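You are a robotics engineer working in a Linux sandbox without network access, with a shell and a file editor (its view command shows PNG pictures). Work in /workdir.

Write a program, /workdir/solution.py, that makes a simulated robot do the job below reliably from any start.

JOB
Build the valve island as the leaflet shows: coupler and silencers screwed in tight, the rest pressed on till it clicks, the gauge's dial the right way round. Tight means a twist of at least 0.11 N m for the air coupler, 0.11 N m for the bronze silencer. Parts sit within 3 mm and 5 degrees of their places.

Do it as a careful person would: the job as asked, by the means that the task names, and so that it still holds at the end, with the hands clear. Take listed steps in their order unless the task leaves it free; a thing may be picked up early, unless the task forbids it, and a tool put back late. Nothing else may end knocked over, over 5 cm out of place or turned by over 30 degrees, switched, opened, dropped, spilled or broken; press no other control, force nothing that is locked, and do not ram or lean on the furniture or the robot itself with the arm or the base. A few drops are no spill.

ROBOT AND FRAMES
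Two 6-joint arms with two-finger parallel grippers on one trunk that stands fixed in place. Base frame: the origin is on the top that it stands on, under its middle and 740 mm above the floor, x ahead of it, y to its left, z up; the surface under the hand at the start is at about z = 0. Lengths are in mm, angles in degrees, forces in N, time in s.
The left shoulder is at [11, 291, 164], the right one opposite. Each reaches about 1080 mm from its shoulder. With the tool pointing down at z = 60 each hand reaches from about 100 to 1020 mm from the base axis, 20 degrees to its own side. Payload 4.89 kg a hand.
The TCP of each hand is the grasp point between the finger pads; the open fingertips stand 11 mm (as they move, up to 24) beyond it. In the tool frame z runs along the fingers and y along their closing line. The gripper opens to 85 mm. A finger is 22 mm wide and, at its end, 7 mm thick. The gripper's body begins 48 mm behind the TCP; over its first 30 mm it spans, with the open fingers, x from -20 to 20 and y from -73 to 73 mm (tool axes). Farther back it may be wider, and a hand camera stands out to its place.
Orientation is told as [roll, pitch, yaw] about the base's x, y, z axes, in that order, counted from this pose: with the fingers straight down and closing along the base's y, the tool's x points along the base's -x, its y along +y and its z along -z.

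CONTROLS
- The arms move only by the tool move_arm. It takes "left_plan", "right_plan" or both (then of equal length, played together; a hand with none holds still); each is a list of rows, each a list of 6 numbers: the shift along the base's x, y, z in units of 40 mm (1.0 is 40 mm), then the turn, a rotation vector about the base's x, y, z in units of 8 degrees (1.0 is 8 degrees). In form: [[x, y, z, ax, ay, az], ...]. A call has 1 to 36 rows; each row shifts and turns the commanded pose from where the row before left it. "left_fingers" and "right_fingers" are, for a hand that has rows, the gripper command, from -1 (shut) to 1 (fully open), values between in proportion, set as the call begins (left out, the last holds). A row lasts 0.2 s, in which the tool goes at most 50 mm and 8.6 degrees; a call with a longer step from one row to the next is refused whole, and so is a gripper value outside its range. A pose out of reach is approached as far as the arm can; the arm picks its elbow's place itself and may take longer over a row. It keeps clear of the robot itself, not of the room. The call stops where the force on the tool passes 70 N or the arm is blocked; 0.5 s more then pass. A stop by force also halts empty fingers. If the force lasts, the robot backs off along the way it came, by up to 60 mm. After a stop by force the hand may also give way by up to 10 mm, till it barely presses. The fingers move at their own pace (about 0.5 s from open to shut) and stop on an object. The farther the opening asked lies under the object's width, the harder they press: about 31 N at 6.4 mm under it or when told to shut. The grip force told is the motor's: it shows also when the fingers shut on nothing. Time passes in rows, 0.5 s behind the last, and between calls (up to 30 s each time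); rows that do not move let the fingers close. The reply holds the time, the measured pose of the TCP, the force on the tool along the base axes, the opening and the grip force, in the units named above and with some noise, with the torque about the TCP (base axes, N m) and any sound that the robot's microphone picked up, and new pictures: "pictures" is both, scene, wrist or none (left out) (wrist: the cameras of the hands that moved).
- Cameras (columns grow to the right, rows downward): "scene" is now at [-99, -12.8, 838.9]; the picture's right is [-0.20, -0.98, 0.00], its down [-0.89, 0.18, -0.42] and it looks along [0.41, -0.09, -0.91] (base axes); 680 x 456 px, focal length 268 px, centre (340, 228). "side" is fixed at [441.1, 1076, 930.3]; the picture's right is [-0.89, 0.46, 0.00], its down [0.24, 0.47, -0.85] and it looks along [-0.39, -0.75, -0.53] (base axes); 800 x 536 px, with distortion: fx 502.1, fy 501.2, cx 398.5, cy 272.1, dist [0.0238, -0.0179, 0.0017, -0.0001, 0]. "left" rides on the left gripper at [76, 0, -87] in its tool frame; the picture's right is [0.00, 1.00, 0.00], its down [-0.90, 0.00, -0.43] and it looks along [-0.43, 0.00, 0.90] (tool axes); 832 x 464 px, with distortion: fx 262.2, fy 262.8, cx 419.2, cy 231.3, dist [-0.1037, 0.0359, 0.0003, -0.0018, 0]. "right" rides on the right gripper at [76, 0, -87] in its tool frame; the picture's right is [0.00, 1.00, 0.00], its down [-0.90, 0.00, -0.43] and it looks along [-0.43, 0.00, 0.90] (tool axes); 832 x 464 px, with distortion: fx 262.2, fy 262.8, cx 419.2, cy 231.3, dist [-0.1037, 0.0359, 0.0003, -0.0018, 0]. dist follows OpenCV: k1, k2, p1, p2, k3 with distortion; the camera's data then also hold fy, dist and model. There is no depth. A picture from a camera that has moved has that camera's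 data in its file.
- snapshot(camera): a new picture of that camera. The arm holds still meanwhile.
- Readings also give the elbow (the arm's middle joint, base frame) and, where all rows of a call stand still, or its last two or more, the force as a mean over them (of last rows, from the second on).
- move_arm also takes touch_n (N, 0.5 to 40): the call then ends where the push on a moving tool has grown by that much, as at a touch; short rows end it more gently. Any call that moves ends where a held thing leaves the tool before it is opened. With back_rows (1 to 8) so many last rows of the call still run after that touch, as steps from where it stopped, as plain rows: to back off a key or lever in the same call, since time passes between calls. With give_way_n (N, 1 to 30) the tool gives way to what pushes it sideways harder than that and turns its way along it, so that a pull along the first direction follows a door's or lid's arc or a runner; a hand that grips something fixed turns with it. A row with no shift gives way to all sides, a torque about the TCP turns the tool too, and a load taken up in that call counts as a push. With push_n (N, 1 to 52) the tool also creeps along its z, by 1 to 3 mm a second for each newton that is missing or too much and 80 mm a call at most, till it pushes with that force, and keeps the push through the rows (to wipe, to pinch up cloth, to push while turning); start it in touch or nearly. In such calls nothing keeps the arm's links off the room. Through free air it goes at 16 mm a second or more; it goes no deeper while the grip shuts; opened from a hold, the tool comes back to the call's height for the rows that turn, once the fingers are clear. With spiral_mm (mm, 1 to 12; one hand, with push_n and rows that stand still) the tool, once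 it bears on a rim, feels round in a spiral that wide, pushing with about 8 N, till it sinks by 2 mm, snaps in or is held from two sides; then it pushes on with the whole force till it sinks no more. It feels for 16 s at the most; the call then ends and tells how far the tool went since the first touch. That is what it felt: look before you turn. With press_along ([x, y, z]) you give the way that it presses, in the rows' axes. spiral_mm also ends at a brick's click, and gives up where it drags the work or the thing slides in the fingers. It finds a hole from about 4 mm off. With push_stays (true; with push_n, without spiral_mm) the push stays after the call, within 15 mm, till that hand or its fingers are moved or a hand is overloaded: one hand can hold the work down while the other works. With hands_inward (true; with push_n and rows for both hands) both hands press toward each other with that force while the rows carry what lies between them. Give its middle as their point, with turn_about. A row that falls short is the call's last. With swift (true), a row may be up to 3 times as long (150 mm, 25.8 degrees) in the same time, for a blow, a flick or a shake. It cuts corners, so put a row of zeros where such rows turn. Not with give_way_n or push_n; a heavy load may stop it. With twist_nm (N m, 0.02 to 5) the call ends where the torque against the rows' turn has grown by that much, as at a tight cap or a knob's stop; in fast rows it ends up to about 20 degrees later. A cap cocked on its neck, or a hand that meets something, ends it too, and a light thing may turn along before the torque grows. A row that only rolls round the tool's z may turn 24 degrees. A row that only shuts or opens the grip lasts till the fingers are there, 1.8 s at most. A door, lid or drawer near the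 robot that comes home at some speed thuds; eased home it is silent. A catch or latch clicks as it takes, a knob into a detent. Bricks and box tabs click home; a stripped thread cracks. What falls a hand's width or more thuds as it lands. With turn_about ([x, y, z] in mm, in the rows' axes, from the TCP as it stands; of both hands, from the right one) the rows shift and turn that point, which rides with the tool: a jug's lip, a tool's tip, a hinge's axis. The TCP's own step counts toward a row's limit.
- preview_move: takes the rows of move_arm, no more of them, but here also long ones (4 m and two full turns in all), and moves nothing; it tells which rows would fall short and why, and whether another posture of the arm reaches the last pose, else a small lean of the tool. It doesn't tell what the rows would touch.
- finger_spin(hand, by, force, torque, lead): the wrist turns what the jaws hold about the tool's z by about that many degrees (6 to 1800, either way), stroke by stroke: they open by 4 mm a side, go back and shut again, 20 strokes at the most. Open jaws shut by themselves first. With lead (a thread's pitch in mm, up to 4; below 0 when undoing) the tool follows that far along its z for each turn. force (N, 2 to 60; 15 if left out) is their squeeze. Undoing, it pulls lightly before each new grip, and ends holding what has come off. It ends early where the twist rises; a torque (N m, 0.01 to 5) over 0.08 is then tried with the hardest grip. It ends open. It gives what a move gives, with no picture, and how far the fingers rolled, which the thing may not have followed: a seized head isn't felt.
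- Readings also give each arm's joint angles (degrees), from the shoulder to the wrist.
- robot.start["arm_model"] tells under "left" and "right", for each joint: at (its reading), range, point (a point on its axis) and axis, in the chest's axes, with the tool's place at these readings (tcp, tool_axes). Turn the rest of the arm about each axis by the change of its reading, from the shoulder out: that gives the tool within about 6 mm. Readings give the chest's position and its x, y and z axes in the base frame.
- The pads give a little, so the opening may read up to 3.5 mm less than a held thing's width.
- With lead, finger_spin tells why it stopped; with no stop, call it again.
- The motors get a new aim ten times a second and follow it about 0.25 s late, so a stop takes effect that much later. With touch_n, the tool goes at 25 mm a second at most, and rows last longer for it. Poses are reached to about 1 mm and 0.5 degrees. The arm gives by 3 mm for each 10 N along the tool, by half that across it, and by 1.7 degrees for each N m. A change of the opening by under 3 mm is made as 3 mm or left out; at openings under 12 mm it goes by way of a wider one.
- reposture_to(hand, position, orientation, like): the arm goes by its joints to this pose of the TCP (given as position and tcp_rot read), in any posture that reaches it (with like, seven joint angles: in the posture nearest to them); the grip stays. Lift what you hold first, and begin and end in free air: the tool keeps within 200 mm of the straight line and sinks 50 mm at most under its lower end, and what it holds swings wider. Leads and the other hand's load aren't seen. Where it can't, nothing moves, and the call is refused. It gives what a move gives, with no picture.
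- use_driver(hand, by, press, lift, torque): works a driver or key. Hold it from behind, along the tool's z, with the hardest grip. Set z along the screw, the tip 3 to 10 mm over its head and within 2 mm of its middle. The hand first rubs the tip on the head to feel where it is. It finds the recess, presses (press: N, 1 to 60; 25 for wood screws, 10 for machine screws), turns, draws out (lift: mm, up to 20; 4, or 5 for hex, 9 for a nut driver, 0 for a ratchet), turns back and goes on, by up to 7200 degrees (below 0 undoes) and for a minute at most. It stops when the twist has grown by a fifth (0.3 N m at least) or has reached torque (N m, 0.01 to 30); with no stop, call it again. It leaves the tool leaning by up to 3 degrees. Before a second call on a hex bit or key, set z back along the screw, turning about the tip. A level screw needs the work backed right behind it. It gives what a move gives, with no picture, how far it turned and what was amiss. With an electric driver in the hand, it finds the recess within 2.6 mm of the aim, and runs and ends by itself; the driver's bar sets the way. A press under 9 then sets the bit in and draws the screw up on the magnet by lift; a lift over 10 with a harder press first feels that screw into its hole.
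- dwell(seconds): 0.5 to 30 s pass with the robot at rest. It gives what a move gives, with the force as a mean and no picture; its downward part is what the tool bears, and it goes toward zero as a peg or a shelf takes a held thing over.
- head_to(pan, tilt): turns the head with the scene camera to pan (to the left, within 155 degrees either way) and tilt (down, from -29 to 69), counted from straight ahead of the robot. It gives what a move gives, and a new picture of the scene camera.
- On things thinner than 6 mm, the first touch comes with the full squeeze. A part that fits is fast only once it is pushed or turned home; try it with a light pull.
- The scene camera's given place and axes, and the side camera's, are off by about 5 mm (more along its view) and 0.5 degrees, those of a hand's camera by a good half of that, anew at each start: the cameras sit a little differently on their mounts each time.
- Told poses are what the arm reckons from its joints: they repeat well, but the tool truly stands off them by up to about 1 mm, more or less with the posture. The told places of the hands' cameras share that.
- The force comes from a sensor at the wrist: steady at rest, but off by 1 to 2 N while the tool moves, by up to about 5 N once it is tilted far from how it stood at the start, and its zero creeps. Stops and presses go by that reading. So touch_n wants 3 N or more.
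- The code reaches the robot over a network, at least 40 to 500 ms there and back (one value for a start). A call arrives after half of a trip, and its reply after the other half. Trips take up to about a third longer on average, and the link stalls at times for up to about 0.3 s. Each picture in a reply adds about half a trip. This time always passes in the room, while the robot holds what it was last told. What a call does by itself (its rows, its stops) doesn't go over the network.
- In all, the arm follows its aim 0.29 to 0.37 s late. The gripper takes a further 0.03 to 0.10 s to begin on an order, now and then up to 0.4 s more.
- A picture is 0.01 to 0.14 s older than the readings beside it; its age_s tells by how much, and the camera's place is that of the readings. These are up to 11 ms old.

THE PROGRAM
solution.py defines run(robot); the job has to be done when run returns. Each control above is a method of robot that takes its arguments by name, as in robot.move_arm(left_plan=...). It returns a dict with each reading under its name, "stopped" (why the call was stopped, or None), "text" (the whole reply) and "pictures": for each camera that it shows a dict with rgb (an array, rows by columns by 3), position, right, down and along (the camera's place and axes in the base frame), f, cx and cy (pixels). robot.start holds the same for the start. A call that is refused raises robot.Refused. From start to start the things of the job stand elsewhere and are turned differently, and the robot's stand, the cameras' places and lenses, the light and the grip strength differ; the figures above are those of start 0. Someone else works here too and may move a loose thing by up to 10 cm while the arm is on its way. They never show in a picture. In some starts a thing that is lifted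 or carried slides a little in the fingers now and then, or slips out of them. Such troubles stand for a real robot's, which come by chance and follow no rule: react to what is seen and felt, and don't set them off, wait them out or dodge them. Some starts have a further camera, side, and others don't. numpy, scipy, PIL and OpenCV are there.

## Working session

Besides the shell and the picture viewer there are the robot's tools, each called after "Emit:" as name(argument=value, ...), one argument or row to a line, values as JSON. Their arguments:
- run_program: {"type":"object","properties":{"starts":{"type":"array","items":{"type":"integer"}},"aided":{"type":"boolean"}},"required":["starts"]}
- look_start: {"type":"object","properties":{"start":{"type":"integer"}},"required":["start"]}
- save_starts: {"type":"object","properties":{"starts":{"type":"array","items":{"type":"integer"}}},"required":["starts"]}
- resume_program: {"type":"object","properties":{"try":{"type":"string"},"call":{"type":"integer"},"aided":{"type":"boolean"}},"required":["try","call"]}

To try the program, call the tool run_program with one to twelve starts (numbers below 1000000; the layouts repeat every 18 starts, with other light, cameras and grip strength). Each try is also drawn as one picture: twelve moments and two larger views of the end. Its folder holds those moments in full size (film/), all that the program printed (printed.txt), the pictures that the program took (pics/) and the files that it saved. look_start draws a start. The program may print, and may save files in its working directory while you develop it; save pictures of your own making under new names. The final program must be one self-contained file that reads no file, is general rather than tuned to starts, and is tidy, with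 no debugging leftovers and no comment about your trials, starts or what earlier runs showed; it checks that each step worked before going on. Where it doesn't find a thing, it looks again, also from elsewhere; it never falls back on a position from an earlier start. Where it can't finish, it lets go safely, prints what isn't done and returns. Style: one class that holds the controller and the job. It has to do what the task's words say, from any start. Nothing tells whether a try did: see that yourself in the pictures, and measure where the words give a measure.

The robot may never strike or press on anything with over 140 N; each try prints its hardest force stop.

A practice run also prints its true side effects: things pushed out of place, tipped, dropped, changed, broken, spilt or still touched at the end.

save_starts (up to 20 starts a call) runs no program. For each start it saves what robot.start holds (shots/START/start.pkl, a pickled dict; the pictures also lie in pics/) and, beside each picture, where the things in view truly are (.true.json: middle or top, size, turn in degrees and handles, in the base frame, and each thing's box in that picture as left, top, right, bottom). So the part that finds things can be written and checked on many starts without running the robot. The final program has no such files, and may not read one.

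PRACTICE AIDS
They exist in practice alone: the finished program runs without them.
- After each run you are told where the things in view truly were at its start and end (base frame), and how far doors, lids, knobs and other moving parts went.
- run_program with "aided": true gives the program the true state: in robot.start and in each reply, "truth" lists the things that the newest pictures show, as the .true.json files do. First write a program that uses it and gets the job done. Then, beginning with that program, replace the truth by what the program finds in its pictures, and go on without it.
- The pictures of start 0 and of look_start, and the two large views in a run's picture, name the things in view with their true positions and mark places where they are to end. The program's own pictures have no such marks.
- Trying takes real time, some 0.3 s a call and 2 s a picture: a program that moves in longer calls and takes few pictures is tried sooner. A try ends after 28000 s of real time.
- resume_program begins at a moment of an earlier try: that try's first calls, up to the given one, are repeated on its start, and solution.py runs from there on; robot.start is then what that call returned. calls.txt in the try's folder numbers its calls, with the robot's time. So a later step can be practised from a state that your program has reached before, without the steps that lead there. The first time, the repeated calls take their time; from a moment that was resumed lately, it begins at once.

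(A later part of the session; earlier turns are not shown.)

```bash
cd /workdir && ls && cat build.sh && wc -l src/*.py && cat src/a_geo.py
```

```text
__pycache__
ba0.py
build.sh
cams3.pkl
data.py
ex1.py
geo.py
kin0.py
lib0.py
lib1.py
m2.py
meas.py
mock.py
o1.txt
o2.txt
pics
runs
selffit.py
selffit2.py
sheet.py
shots
solution.py
src
start0
t1.py
t2.py
t3.py
t4.py
v
#!/bin/bash
cd /workdir/src; cat a_geo.py b_model.py c_vision.py d_ctrl.py $(ls e_job.py 2>/dev/null) "$@" > ../solution.py; python -m py_compile ../solution.py
  222 src/a_geo.py
   68 src/b_model.py
  327 src/c_vision.py
  250 src/d_ctrl.py
   37 src/x_survey.py
  904 total
"""Builds the valve island: coupler, silencers, valves, fittings and gauge, in that order.

Lengths are in mm, angles in degrees. Poses are 4 x 4 matrices in the base frame, and the helpers
take whole stacks of them. A part's frame has its origin at its foot and z toward its top.
"""
import itertools
import math
from types import SimpleNamespace as Record

import cv2
import numpy as np
from scipy.ndimage import map_coordinates
from scipy.optimize import least_squares, minimize
from scipy.spatial.transform import Rotation

# ---------------------------------------------------------------------------------------------
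# Poses
# ---------------------------------------------------------------------------------------------

UP = np.array([0.0, 0.0, 1.0])
TOOL_DOWN = np.diag([-1.0, 1.0, -1.0, 1.0])


def length(v):
    return np.linalg.norm(v, axis=-1)


def dot(a, b):
    return (a * b).sum(-1)


def grid(*axes):
    """Every combination of the axes' values, as one flat array for each axis."""
    return [a.ravel() for a in np.meshgrid(*[np.asarray(a, float) for a in axes], indexing="ij")]


def shift(x=0.0, y=0.0, z=0.0):
    offset = np.stack(np.broadcast_arrays(x, y, z), -1)
    pose = np.tile(np.eye(4), offset.shape[:-1] + (1, 1))
    pose[..., :3, 3] = offset
    return pose


def turn(axis, degrees):
    angle = np.radians(degrees)
    i, j = {"x": (1, 2), "y": (2, 0), "z": (0, 1)}[axis]
    pose = np.tile(np.eye(4), np.shape(angle) + (1, 1))
    pose[..., i, i] = pose[..., j, j] = np.cos(angle)
    pose[..., j, i], pose[..., i, j] = np.sin(angle), -np.sin(angle)
    return pose


def from_axes(x, y, z, origin):
    pose = shift(*np.moveaxis(np.asarray(origin, float), -1, 0))
    pose[..., :3, :3] = np.stack([x, y, z], -1)
    return pose


def inverse(pose):
    return np.linalg.inv(pose)


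def place_of(pose):
    return pose[..., :3, 3]


def carried(pose, points):
    """Points of a pose's frame, told in the frame that the pose is given in."""
    return np.asarray(points, float) @ np.swapaxes(pose[..., :3, :3], -1, -2) + pose[..., None, :3, 3]


def bearing(v):
    return np.degrees(np.arctan2(v[..., 1], v[..., 0]))


def step_between(a, b):
    """Shift and rotation vector that lead from pose a to pose b."""
    rotation = Rotation.from_matrix(b[..., :3, :3] @ np.swapaxes(a[..., :3, :3], -1, -2))
    return place_of(b) - place_of(a), rotation.as_rotvec(degrees=True)


def solid(pose, low, high):
    """A box between two corners in a pose's frame."""
    low, high = np.array(low, float), np.array(high, float)
    return Record(pose=pose @ shift(*(low + high) / 2), half=(high - low) / 2)


def corners(box):
    return carried(box.pose, np.stack(grid((-1, 1), (-1, 1), (-1, 1)), -1) * box.half)


def distance_to(box, points):
    """Signed distance of points from a box."""
    over = np.abs((points - place_of(box.pose)) @ box.pose[:3, :3]) - box.half
    return length(np.maximum(over, 0)) + np.minimum(over.max(-1), 0)


def capsule_gap(a, b):
    """Distance between two capsules, each (one end, other end, radius)."""
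    u, v, w = a[1] - a[0], b[1] - b[0], a[0] - b[0]
    uu, vv, uv, uw, vw = dot(u, u), dot(v, v), dot(u, v), dot(u, w), dot(v, w)
    s = np.clip((uv * vw - uw * vv) / (uu * vv - uv * uv + 1e-6), 0, 1)
    t = np.clip((uv * s + vw) / vv, 0, 1)
    s = np.clip((uv * t - uw) / uu, 0, 1)
    return length(w + u * s[..., None] - v * t[..., None]) - a[2] - b[2]


# ---------------------------------------------------------------------------------------------
# The robot
# ---------------------------------------------------------------------------------------------

MIRROR = {"right": 1.0, "left": -1.0}
OTHER = {"right": "left", "left": "right"}
SHOULDER = {"right": np.array([60.0, -420.0, 164.0]), "left": np.array([60.0, 420.0, 164.0])}
UPPER_ARM, FOREARM, WRIST_SIDE, WRIST_AHEAD, TOOL_LENGTH = 425.0, 392.0, 134.0, 100.0, 242.0
JOINT_LOW = np.array([-168, -90, 18, -62, 32, -170])
JOINT_HIGH = np.array([168, 108, 157.5, 268, 143, 170])
PARKED = np.array([85.0, -20, 46, 26, 90, 0])
MAST = [(np.array(a, float), np.array(b, float), radius) for a, b, radius in (
    ((-30, 0, 0), (0, 0, 40), 55), ((0, 0, 80), (55, 0, 80), 32), ((0, 0, 90), (-150, 0, 800), 40))]
CAMERA_IN_TOOL = from_axes([0, 1, 0], [-0.9033, 0, -0.4291], [-0.4291, 0, 0.9033], [76, 0, -87])
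PAD_HALF_WIDTH, FULLY_OPEN = 11.0, 85.0
# What the controller keeps between the links of one arm: (fixed end, moving end, distance).
OWN_GAPS = [(a, b, gap)
            for a in ("column", "shoulder", "upper arm")
            for b, gap in (("forearm", 40), ("wrist 1", 42), ("wrist 2", 42), ("wrist 3", 42),
                           ("knuckles", 42), ("finger 1", 33), ("finger 2", 33), ("camera", 33))
            if (a, b) != ("upper arm", "forearm")]


def arm_shape(hand, joints):
    """The TCP's pose and the links, as capsules, at these joint angles."""
    q = np.radians(np.asarray(joints, float))[..., None]
    turned, raised, bent, pitched, swung, rolled = np.moveaxis(q, -2, 0)
    ahead = np.cos(turned) * [1, 0, 0] + np.sin(turned) * [0, MIRROR[hand], 0]
    side = -np.sin(turned) * [1, 0, 0] + np.cos(turned) * [0, MIRROR[hand], 0]

    def leaning(angle):
        return np.sin(angle) * ahead + np.cos(angle) * UP

    upper, fore = leaning(raised), leaning(raised + bent)
    wrist_up, wrist_ahead = leaning(raised + bent - pitched), leaning(raised + bent - pitched + np.pi / 2)
    base = SHOULDER[hand] + 0 * ahead
    shoulder, elbow = base + 138 * side, base + UPPER_ARM * upper + 7 * side
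    wrist_1 = elbow + FOREARM * fore
    wrist_2 = wrist_1 + (WRIST_SIDE - 7) * side
    wrist_3 = wrist_2 + WRIST_AHEAD * wrist_ahead
    z = np.cos(swung) * side - np.sin(swung) * wrist_up
    x = np.sin(rolled) * (np.sin(swung) * side + np.cos(swung) * wrist_up) - np.cos(rolled) * wrist_ahead
    y = np.cross(z, x)
    tcp = wrist_3 + TOOL_LENGTH * z
    links = {"column": (base - 164 * UP, base + 20 * UP, 62),
             "shoulder": (shoulder - 100 * side, shoulder + 20 * side, 60),
             "upper arm": (shoulder, shoulder + 400 * upper, 50),
             "elbow": (elbow + 20 * side, elbow + 140 * side, 55),
             "forearm": (elbow + 10 * fore, wrist_1, 38),
             "wrist 1": (wrist_1 - 20 * side, wrist_2, 40),
             "wrist 2": (wrist_2 - 10 * wrist_ahead, wrist_3 + 10 * wrist_ahead, 40),
             "wrist 3": (wrist_3 - 20 * z, tcp - 95 * z, 40),
             "knuckles": (tcp - 65 * z - 55 * y, tcp - 65 * z + 55 * y, 20),
             "finger 1": (tcp - 50 * z - 55 * y, tcp - 48 * y, 14),
             "finger 2": (tcp - 50 * z + 55 * y, tcp + 48 * y, 14),
             "camera": (tcp - 100 * z + 30 * x, tcp - 100 * z + 80 * x, 24)}
    return from_axes(x, y, z, tcp), links


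def joints_for(hand, pose):
    """Joint angles, elbow up, for poses of the TCP; NaN where the arm can't take the pose."""
    mirror = np.array([1, MIRROR[hand], 1])
    x, z = pose[..., :3, 0] * mirror, pose[..., :3, 2] * mirror
    wrist = (place_of(pose) - SHOULDER[hand]) * mirror - TOOL_LENGTH * z
    with np.errstate(invalid="ignore", divide="ignore"):
        turned = np.arctan2(wrist[..., 1], wrist[..., 0]) - np.arcsin(WRIST_SIDE / length(wrist[..., :2]))
        ahead = np.stack([np.cos(turned), np.sin(turned), 0 * turned], -1)
        side = np.cross(UP, ahead)
        swung = np.arccos(dot(z, side))[..., None]
        pitch = np.arctan2(-dot(z, ahead), -z[..., 2])[..., None]
        wrist_up = np.sin(pitch) * ahead + np.cos(pitch) * UP
        wrist_ahead = np.cos(pitch) * ahead - np.sin(pitch) * UP
        wrist = wrist - WRIST_AHEAD * wrist_ahead
        out, high = dot(wrist, ahead), wrist[..., 2]
        bent = np.arccos((out ** 2 + high ** 2 - UPPER_ARM ** 2 - FOREARM ** 2) / (2 * UPPER_ARM * FOREARM))
        raised = np.arctan2(out, high) - np.arctan2(FOREARM * np.sin(bent), UPPER_ARM + FOREARM * np.cos(bent))
        rolled = np.arctan2(dot(x, np.sin(swung) * side + np.cos(swung) * wrist_up), -dot(x, wrist_ahead))
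        q = np.degrees(np.stack([turned, raised, bent, raised + bent - pitch[..., 0], swung[..., 0], rolled], -1))
        q = (q - JOINT_LOW) % 360 + JOINT_LOW
        return np.where((q <= JOINT_HIGH).all(-1, keepdims=True), q, np.nan)


def fingertip(gap):
    """How far the fingertips stand beyond the TCP at this opening."""
    return math.sqrt(57.5 ** 2 - (gap / 2 - 5.7) ** 2) - 33


def hand_balls(gap):
    """The hand as balls (x, y, z, radius) in the tool frame; all but the pads with room to spare."""
    tip, pad = fingertip(gap), gap / 2
    across = np.linspace(-PAD_HALF_WIDTH, PAD_HALF_WIDTH, 5)
    groups = [grid(across, (pad, pad + 7.5), (tip, tip - 6), (0,)),
              grid(across[::4], (pad, pad + 7.5), tip - np.arange(12, 40, 6), (0,)),
              grid((-7.5, 0, 7.5), (pad + 13.5,), tip - np.arange(7, 42, 7), (0,)),
              grid((-8, 8), (pad + 8, pad + 22), (tip - 49,), (13,)),
              grid((-9, 9), (pad / 2 + 38,), (tip / 2 - 64,), (16,)),
              grid((-9, 9), (12, 34, 56), (-62, -82), (16,)),
              grid((-46,), (9,), (-92, -113), (16,)),
              grid((60, 74, 90), (10,), (-93, -107), (17,)),
              grid((0,), (10,), (-95, -125), (36,))]
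    half = np.concatenate([np.stack(group, -1) for group in groups])
    return np.concatenate([half, half * [1, -1, 1, 1]])


def joint_path(hand, waypoints):
    """Joint angles along straight lines through the waypoints, one for each row of a move."""
    path = [waypoints[0]]
    for a, b in zip(waypoints, waypoints[1:]):
        poses, _ = arm_shape(hand, np.linspace(a, b, 21))
        moved, turned = step_between(poses[:-1], poses[1:])
        rows = max(20 * length(moved).max() / 46, 20 * length(turned).max() / 8, np.abs(b - a).max() / 9, 1)
        path.extend(np.linspace(a, b, math.ceil(rows) + 1)[1:])
```

```bash
cd /workdir && cat src/b_model.py
```

```text
# ---------------------------------------------------------------------------------------------
# The work: the bench, told in the manifold's frame, and the parts
# ---------------------------------------------------------------------------------------------

HERE = np.eye(4)
MANIFOLD_TOP, RACK_TOP = 36.0, 20.0
STATIONS = (100, 50, 0, -50, -100)
MANIFOLD = solid(HERE, (-56, -166, 0), (56, 166, MANIFOLD_TOP))
RACK = solid(HERE, (-92, -347, 0), (72, -213, RACK_TOP))
GASKETS = [solid(shift(20, y, MANIFOLD_TOP), (-32, -12, 0), (32, 12, 0.5)) for y in STATIONS]
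PINS = [solid(shift(20, y, MANIFOLD_TOP), (-23, -5, 0), (20, 5, 10)) for y in STATIONS]
FOOT = [solid(HERE, (-65, -172, 0), (65, 172, 8))] + [solid(shift(x, y), (-9, -8, 0), (9, 8, 6))
                                                      for x in (-39, 39) for y in (-180, 180)]
# The manifold's ports (x, y and radius) and the rack's holes.
PORTS = np.array([(34, 148, 5.15), (-34, 148, 6.55), (-32, -148, 6.55), (34, -148, 6.55)]
                 + [(-40, y, 5.15) for y in STATIONS])
RACK_HOLES = np.array([(x, y - 280, RACK_TOP) for x, row in ((52, (47, 0, -47)), (-10, (40, 0, -47)),
                                                             (-70, (40, 0, -40))) for y in row])
# Kept out of: the wall behind the bench and the work places at either side.
SURROUNDINGS = [solid(HERE, (425, -1500, 0), (600, 1500, 1500)), solid(HERE, (-400, -1400, 0), (450, -720, 130)),
                solid(HERE, (-41, 450, 0), (-19, 540, 8)), solid(HERE, (-54, 465, 0), (-6, 525, 70)),
                solid(HERE, (-70, 598, 0), (70, 1200, 170)), solid(HERE, (180, 510, 0), (450, 1200, 280))]
# A leaflet stands like a tent: its width, the length of its face and how far that leans back.
LEAFLET_WIDTH, LEAFLET_FACE, LEAFLET_LEAN = 420.0, 300.0, 28.0
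# The part of the bench where loose parts may lie.
BENCH = solid(HERE, (-400, -600, -1), (400, 600, 200))

GREY, BLACK, BRONZE, BLUE, GREEN, ORANGE = range(6)


def drum(colour, bottom, top, radius, top_radius=None, x=0.0):
    """A round piece of a part."""
    angle, end = grid(np.radians(np.arange(0, 360, 22.5)), (0, 1))
    radii = np.where(end > 0, top_radius or radius, radius)
    points = np.stack([x + radii * np.cos(angle), radii * np.sin(angle), bottom + end * (top - bottom)], -1)
    return Record(colour=colour, points=points, low=points.min(0), high=points.max(0))


def block(colour, low, high):
    """A box-shaped piece of a part."""
    points = corners(solid(HERE, low, high))
    return Record(colour=colour, points=points, low=points.min(0), high=points.max(0))


def valve(name, colour):
    return Record(name=name + " valve", round=False, height=51.0, key=1, sinks=0.0,
                  pieces=[block(GREY, (-32, -12, 0), (32, 12, 12)), block(colour, (-32, -12, 12), (32, 12, 36)),
                          block(GREY, (-13, -10, 36), (5, 10, 36.2)), block(BLACK, (6, -11.5, 36.2), (30, 11.5, 48)),
                          drum(GREY, 48, 50.5, 5, x=18)],
                  rests=[(0, 0, 25.5), (90, 90, 12), (90, -90, 12), (90, 0, 32), (90, 180, 32)])


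# For each kind of part: its pieces from the foot up, the piece that gives it away in a picture (key),
# how it can rest (tilt, roll and the height of its middle) and how deep it sinks into a hole.
ORANGE_VALVE, BLUE_VALVE, GREEN_VALVE = valve("orange", ORANGE), valve("blue", BLUE), valve("green", GREEN)
SILENCER = Record(name="silencer", round=True, height=42.0, key=2, sinks=7.0, rests=[(0, 0, 21), (90, 0, 10)],
                  pieces=[drum(BRONZE, 0, 6.5, 6), drum(BRONZE, 6.5, 14.5, 10.3), drum(BRONZE, 14.5, 42, 10, 9)])
FITTING = Record(name="fitting", round=True, height=34.5, key=2, sinks=11.0, rests=[(0, 0, 17.25), (90, 0, 8)],
                 pieces=[drum(BRONZE, 0, 11, 4.3, 5), drum(GREY, 11, 29, 8), drum(BLUE, 30, 34.5, 7.5)])
GAUGE = Record(name="gauge", round=True, height=37.0, key=2, sinks=10.5, rests=[(0, 0, 18.5), (90, 0, 16.5)],
               pieces=[drum(BRONZE, 0, 18, 5), drum(BLACK, 18, 37, 16.5), drum(GREY, 37, 37.1, 15.2)])
COUPLER = Record(name="coupler", round=True, height=47.0, key=1, sinks=6.0, rests=[(0, 0, 23.5), (90, 0, 11)],
                 pieces=[drum(BRONZE, 0, 6, 6), drum(GREY, 6, 26, 11.3), drum(GREY, 26, 47, 5.5)])
KINDS = [ORANGE_VALVE, BLUE_VALVE, GREEN_VALVE, SILENCER, FITTING, GAUGE, COUPLER]
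# The needle at rest, counted from the dial's twelve o'clock, which is the gauge's x axis.
NEEDLE_BEARING = 135.0
```

```bash
cd /workdir && cat src/c_vision.py
```

```text
# ---------------------------------------------------------------------------------------------
# Pictures
# ---------------------------------------------------------------------------------------------

# A hand camera's rows above this one are free of the fingers.
FREE_ROWS = 245


def make_view(picture):
    """A picture freed of its distortion, with the camera's told pose."""
    lens = np.array([[picture["f"], 0, picture["cx"]], [0, picture.get("fy", picture["f"]), picture["cy"]], [0, 0, 1]])
    rgb = np.ascontiguousarray(picture["rgb"])
    maps = cv2.initUndistortRectifyMap(lens, np.array(picture.get("dist", np.zeros(5)), float), None, lens,
                                       rgb.shape[1::-1], cv2.CV_32FC1)
    rgb = cv2.remap(rgb, *maps, cv2.INTER_CUBIC, borderMode=cv2.BORDER_REPLICATE)
    pose = from_axes(picture["right"], picture["down"], picture["along"], picture["position"])
    return Record(rgb=rgb, grey=rgb.astype(np.float32).mean(-1), lens=lens, told=pose, pose=pose)


def pixels(view, points):
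    """Columns and rows at which points show."""
    seen = (points - place_of(view.pose)) @ view.pose[:3, :3]
    return seen[..., :2] / np.maximum(seen[..., 2:], 1) * view.lens.diagonal()[:2] + view.lens[:2, 2]


def sample(view, image, points):
    """Values of an image of a view at a table of points; zero outside the picture."""
    return cv2.remap(image, pixels(view, points).astype(np.float32), None, cv2.INTER_LINEAR)


def plane(low, high, height, step):
    """A table of points on a level plane; x grows with the row and y with the column."""
    x, y = np.meshgrid(np.arange(low[0], high[0], step), np.arange(low[1], high[1], step), indexing="ij")
    return np.stack([x, y, np.full_like(x, height)], -1)


def match_manifold(view, low, high, yaws, step):
    """Best match of the manifold's bright top and dark gaskets in a region: (likeness, pose)."""
    table = plane(np.asarray(low) - 200.0, np.asarray(high) + 200.0, MANIFOLD_TOP, step)
    seen = np.log(sample(view, view.grey, table) + 30)
    patch = plane((-195.0, -195.0), (195.0, 195.0), MANIFOLD_TOP, step)
    best = (-1.0, None)
    for yaw in yaws:
        points = carried(turn("z", -yaw), patch)
        bright = (distance_to(MANIFOLD, points) <= 0) & (np.min([distance_to(g, points) for g in GASKETS], 0) > 0)
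        near = distance_to(MANIFOLD, points) < 18
        template = np.where(near, bright - bright[near].mean(), 0).astype(np.float32)
        mean, square = (cv2.matchTemplate(a, near.astype(np.float32), cv2.TM_CCORR) / near.sum()
                        for a in (seen, seen * seen))
        spread = np.sqrt(np.maximum(square - mean * mean, 0.01) * near.sum()) * np.linalg.norm(template)
        likeness = cv2.matchTemplate(seen, template, cv2.TM_CCORR) / spread
        row, column = np.unravel_index(likeness.argmax(), likeness.shape)
        if likeness.max() > best[0]:
            best = (likeness.max(), shift(*(table[row, column] - patch[0, 0])) @ turn("z", yaw))
    return best


def match_leaflet(view, around, spread):
    """Best match of a leaflet's bright face near a pose: (contrast, middle of its front edge)."""
    up, along = np.linspace(15, LEAFLET_FACE - 15, 8), np.linspace(-0.47, 0.47, 12) * LEAFLET_WIDTH

    def outline(out):
        sides = [grid((0,), along, (-out, -out, LEAFLET_FACE + out)),
                 grid((0,), (-LEAFLET_WIDTH / 2 - out, LEAFLET_WIDTH / 2 + out), up)]
        return carried(turn("y", LEAFLET_LEAN), np.concatenate([np.stack(side, -1) for side in sides]))

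    shade = np.log(view.grey + 20)
    for margin, (wide, yaw) in ((12, (spread, 15)), (7, (16, 4)), (4, (5, 1.5))):
        steps = np.linspace(-1, 1, 25 if wide == spread else 9)
        x, y, angle = grid(steps * wide, steps * wide, np.linspace(-yaw, yaw, 9))
        poses = around @ shift(x, y) @ turn("z", angle)
        inside, outside = (sample(view, shade, carried(poses, outline(out))) for out in (-margin, margin))
        contrast = np.where(outside > 0, np.clip(inside - outside, -0.8, 0.8), 0).mean(-1)
        around = poses[contrast.argmax()]
    return contrast.max(), around


def leaflet_solids(front):
    """The face of a standing leaflet and the room behind it."""
    half = LEAFLET_WIDTH / 2 + 5
    return [solid(front @ turn("y", LEAFLET_LEAN), (-4, -half, -100), (175, half, LEAFLET_FACE + 5))]


def find_port(view, middle, radius):
    """Column and row of the middle of a dark port that shows near a point, or None."""
    angle = np.linspace(0, 2 * np.pi, 40, endpoint=False)
    rays = np.stack([np.cos(angle), np.sin(angle), 0 * angle], -1)
    for reach in (3.5, 1.5, 1.5):
        radii = np.arange(radius - reach, radius + reach, 0.1)
        where = pixels(view, middle + rays[:, None] * radii[:, None])
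        if where.min() < 3 or (where + 4 > view.grey.shape[::-1]).any():
            return None
        rise = np.gradient(map_coordinates(view.grey, [where[..., 1], where[..., 0]], prefilter=False), axis=1)
        rim = middle[:2] + rays[:, :2] * radii[rise.argmax(1), None]
        fit = least_squares(lambda c: length(rim - c[:2]) - c[2], [*middle[:2], radius], loss="cauchy", f_scale=0.25)
        middle = np.append(fit.x[:2], middle[2])
    if np.mean(np.abs(fit.fun) < 0.4) < 0.75 or abs(fit.x[2] - radius) > 1:
        return None
    return pixels(view, middle)


def rays_meet(box, origin, rays):
    """Which of the rays from a point pass through a box."""
    start = ((origin - place_of(box.pose)) @ box.pose[:3, :3]).astype(np.float32)
    near, far = 0, np.inf
    for axis in range(3):
        way = rays @ box.pose[:3, axis].astype(np.float32) + np.float32(1e-9)
        a, b = (-box.half[axis] - start[axis]) / way, (box.half[axis] - start[axis]) / way
        near, far = np.maximum(near, np.minimum(a, b)), np.minimum(far, np.maximum(a, b))
    return near < far


def read_colours(view, manifold, screens, links):
    """Gives a view of a hand's camera its votes: for each colour and pixel, from -1 (not so) to 1.

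    Colours are judged against the mat's. Pixels that show the robot or one of the screens don't vote,
    and the fixture's own greys and blacks count for nothing.
    """
    rows, columns = np.mgrid[:FREE_ROWS, :view.rgb.shape[1]]
    rays = np.stack([columns, rows, np.ones_like(rows)], -1) @ (view.pose[:3, :3] @ inverse(view.lens)).T
    rays, origin = rays.astype(np.float32), place_of(view.pose)
    ground = origin + rays[::8, ::8] * (origin[2] / np.maximum(-rays[::8, ::8, 2:], 0.05))
    hidden = distance_to(placed(manifold, BENCH), ground) > 0
    for link in links:
        hidden |= capsule_gap((origin, ground, 0), link) < 14
    hidden = cv2.resize(hidden.astype(np.uint8), rays.shape[1::-1], interpolation=cv2.INTER_NEAREST) > 0
    hidden |= np.any([rays_meet(box, origin, rays) for box in screens], 0)
    fixture = np.any([rays_meet(placed(manifold, box), origin, rays) for box in [MANIFOLD, RACK] + FOOT], 0)
    fixture = cv2.dilate(fixture.astype(np.uint8), np.ones((3, 3))) > 0

    logs = np.log(cv2.GaussianBlur(view.rgb[:FREE_ROWS].astype(np.float32), (0, 0), 0.7) + 6)
    greenish = (logs[..., 1] > logs[..., 0] + 0.03) & (logs[..., 1] > logs[..., 2] + 0.03)
    mat = greenish & ~fixture & ~hidden
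    logs -= np.median(logs[mat] if mat.sum() > 2000 else logs.reshape(-1, 3), 0)
    red, blue, light = logs[..., 0] - logs[..., 1], logs[..., 2] - logs[..., 1], logs.mean(-1)

    def above(value, limit, soft):
        return np.clip((value - limit) / (2 * soft) + 0.5, 0, 1)

    bright = np.maximum(light, 0)
    share = np.zeros((6,) + light.shape, np.float32)
    share[BLUE] = above(blue, 0.36, 0.12)
    share[GREEN] = above(0.35 * bright - red - blue, 0.36, 0.1) * above(-red, 0.03, 0.05) * above(-blue, 0, 0.05)
    share[ORANGE] = above(red + 0.25 * blue, 0.56, 0.08)
    share[BRONZE] = above(-blue, 0.14, 0.08) * above(red, 0.16, 0.08) * (1 - share[ORANGE])
    neutral = above(red + 0.1 * bright, 0.17, 0.06) * np.clip(1 - share.sum(0), 0, 1)
    share[GREY] = neutral * above(light, -0.75, 0.3)
    share[BLACK] = np.maximum(neutral * above(-light, 0.1, 0.4), above(-light, 1.2, 0.3))
    view.votes = np.where(fixture, 1.3 * share - 0.3, 2 * share - 1)
    view.votes[GREY][fixture] = 0.3 * share[GREY][fixture] - 0.3
    view.votes[:, hidden] = 0
    view.open, view.fixture, view.redness = ~hidden, fixture, red


def placed(pose, box):
    return Record(pose=pose @ box.pose, half=box.half)


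def shows(view, point):
    """Whether a point, with some room round it, lies in the voting part of a view."""
    column, row = np.round(pixels(view, point)).astype(int)
    rows, columns = view.open.shape
    return 12 < row < rows - 12 and 12 < column < columns - 12 and view.open[row, column]


def part_pose(kind, state):
    """A part's pose from the place of its middle, its yaw, its tilt and its roll."""
    pose = np.eye(4)
    pose[:3, :3] = Rotation.from_euler("ZYZ", state[3:], degrees=True).as_matrix()
    pose[:3, 3] = state[:3] - pose[:3, 2] * kind.height / 2
    return pose


def middle_of(piece):
    return (piece.low + piece.high) / 2


def cut_out(view, point, reach, size=160):
    """The votes round a point as a small view of their own."""
    around = pixels(view, point + reach * np.concatenate([np.eye(3), -np.eye(3)]))
    middle = pixels(view, point)
    zoom = size / 2 / np.abs(around - middle).max()
    warp = np.column_stack([zoom * np.eye(2), size / 2 - zoom * middle])
    return Record(pose=view.pose, lens=np.vstack([warp, [0, 0, 1]]) @ view.lens, weight=1 / zoom ** 2,
                  votes=[cv2.warpAffine(votes, warp, (size, size)) for votes in view.votes],
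                  open=cv2.warpAffine((view.open & ~view.fixture).astype(np.float32), warp, (size, size)))


def outlines(view, kind, pose):
    """A part's pieces as seen in a view, nearest first, each with the mask of the pixels that show it."""
    eye = (place_of(view.pose) - place_of(pose)) @ pose[:3, 2]
    free = np.ones(view.open.shape, np.uint8)
    for piece in sorted(kind.pieces, key=lambda piece: max(piece.low[2] - eye, eye - piece.high[2])):
        hull = cv2.convexHull(np.round(16 * pixels(view, carried(pose, piece.points))).astype(np.int32))
        left = cv2.fillConvexPoly(free.copy(), hull, 0, shift=4)
        yield piece, free - left
        free = left


def support(views, kind, pose):
    """The sum of the votes for a part at a pose, in pixels."""
    return sum(view.weight * cv2.mean(view.votes[piece.colour], mask)[0] * cv2.countNonZero(mask)
               for view in views for piece, mask in outlines(view, kind, pose))


def refine(views, kind, state, free, stride=2.5):
    """Adjusts the free numbers of a part's state to the votes: (support, state)."""
    steps = np.diag(stride * np.array([1, 1, 1, 3, 3, 3]))[list(free)]
    fit = minimize(lambda x: -support(views, kind, part_pose(kind, state + x @ steps)), np.zeros(len(steps)),
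                   method="Nelder-Mead", options={"xatol": 0.04, "fatol": np.inf, "maxfev": 50 * len(steps),
                                                  "initial_simplex": np.vstack([np.eye(len(steps)), [-0.4] * len(steps)])})
    return -fit.fun, state + fit.x @ steps


def likeness(views, kind, pose):
    """How well a pose explains the views, up to 1: its own pixels agree, and those round it don't."""
    votes, area, key_votes, key_area, around = 0.0, 1e-9, 0.0, 1e-9, []
    colour = kind.pieces[kind.key].colour
    for view in views:
        masks = list(outlines(view, kind, pose))
        for piece, mask in masks:
            counted = (view.open if piece.colour == GREY else np.ones_like(view.open))[mask > 0].sum() * view.weight
            given = view.votes[piece.colour][mask > 0].sum() * view.weight
            votes, area = votes + given, area + counted
            if piece.colour == colour:
                key_votes, key_area = key_votes + given, key_area + counted
        whole = sum(mask for _, mask in masks)
        ring = cv2.dilate(whole, np.ones((25, 25))) - cv2.dilate(whole, np.ones((11, 11)))
        around.append(cv2.mean(np.maximum(view.votes[colour], 0), ring)[0])
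    return min(votes / area, key_votes / key_area + 0.15 if key_area > 20 else 1, 1.1 - 1.5 * min(around))


def blank(views, kind, pose):
    """Takes the pixels that show a known part out of the vote."""
    for view in views:
        whole = sum(mask for _, mask in outlines(view, kind, pose))
        view.votes[:, cv2.dilate(whole, np.ones((3, 3))) > 0] = -0.2


def hints(view, kind, manifold):
    """Starting states for each patch of a kind's key colour in a view, in every way that it may rest."""
    key = kind.pieces[kind.key]
    size = np.sort(key.high - key.low)[1] * view.lens[0, 0] / view.pose[2, 3]
    patches = cv2.GaussianBlur(np.maximum(view.votes[key.colour], 0), (0, 0), size / 3.5)
    peaks = (patches >= cv2.dilate(patches, np.ones((int(size) | 1,) * 2))) & (patches > (0.15 if kind is FITTING else 0.4))
    for row, column in np.argwhere(peaks):
        ray = view.pose[:3, :3] @ inverse(view.lens) @ [column, row, 1]
        origin = place_of(view.pose)
        on_top = [box for box in (MANIFOLD, RACK)
                  if distance_to(placed(manifold, box), origin + ray * (2 * box.half[2] + 10 - origin[2]) / ray[2]) < 10.5]
        level = 2 * on_top[0].half[2] if on_top else 0
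        states = []
        for tilt, roll, height in kind.rests:
            for yaw in (0,) if kind.round and not tilt else range(0, 360, 20):
                state = np.array([0, 0, level + height, yaw, tilt, roll], float)
                offset = carried(part_pose(kind, state), [middle_of(key)])[0]
                state[:2] = (origin + ray * (offset[2] - origin[2]) / ray[2] - offset)[:2]
                states.append(state)
        yield patches[row, column], np.array(states)


def find_parts(views, manifold, others):
    """The loose parts that the views show, each as a record of kind, pose and likeness."""
    found = []
    for kind in KINDS:
        groups = [(length(states[0, :3] - place_of(view.pose)), view, states)
                  for view in views for _, states in hints(view, kind, manifold)]
        groups = [group[1:] for group in sorted(groups, key=lambda group: group[0])]
        if kind.round:
            groups += [(None, np.array([[*hole + (kind.height / 2 - kind.sinks) * UP, 0, 0, 0]]))
                       for hole in carried(manifold, RACK_HOLES)]
        tried = []
        for view, states in groups:
            point = states[:, :3].mean(0)
            seeing = sorted((v for v in views if shows(v, point)), key=lambda v: length(point - place_of(v.pose)))[:3]
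            if not seeing or any(distance_to(box, point) < 3 for part in found for box in solids_of(part)):
                continue
            if view is not None and any(length(point - other) < 6 for other in tried):
                continue
            tried.append(point)
            part = fit_part([cut_out(v, point, 0.8 * kind.height + 14) for v in seeing], kind, states,
                            view is None, others + [box for part in found for box in solids_of(part)])
            if part is not None:
                blank(views, kind, part.pose)
                found.append(part)
    return found


def solids_of(part):
    return [solid(part.pose, piece.low, piece.high) for piece in part.kind.pieces]


def fit_part(views, kind, states, in_hole, others):
    """The part that the best of the starting states leads to, or None where the views don't bear it out."""
    scores = np.array([support(views[:1], kind, part_pose(kind, state)) for state in states])
    if scores.max() <= 0:
        return None
    fits = [refine(views, kind, state, (0, 1) if kind.round and not state[4] else (0, 1, 3))
            for state in states[np.argsort(-scores)[:1 if kind.round else 2]]]
    score, state = max(fits, key=lambda fit: fit[0])
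    if in_hole and length(state[:2] - states[0, :2]) > 3:
        return None
    if likeness(views, kind, part_pose(kind, state)) < 0.1:
        return None
    points = carried(part_pose(kind, state), np.concatenate([piece.points for piece in kind.pieces]))
    if len(views) > 1 and not in_hole and min(distance_to(box, points).min() for box in others) < 4:
        free = (0, 1, 2, 3, 4) if kind.round else range(6)
        propped = refine(views, kind, refine(views, kind, state, free, 4)[1], free)
        if propped[0] > 1.03 * score and (abs(propped[1] - state)[2:] > (3, 360, 6, 6)).any():
            state = propped[1]
    pose = part_pose(kind, state)
    part = Record(kind=kind, pose=pose, likeness=likeness(views, kind, pose))
    return part if part.likeness > 0.3 else None


def needle_bearing(view, pose):
    """Which way the red needle of an upright gauge points, and how clearly it shows."""
    angles = np.arange(360.0)
    radii = np.linspace(4, 11, 8)[:, None, None]
    middle = carried(pose, [[0, 0, GAUGE.height]])[0]
    redness = sample(view, view.redness, middle + radii * turn("z", angles)[:, :3, 0]).mean(0)
    redness -= np.median(redness)
    near = redness.argmax() + np.arange(-20, 21)
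    weights = np.maximum(redness[near % 360] - redness.max() / 3, 0)
    return np.average(near, weights=weights + 1e-9), redness.max()
```

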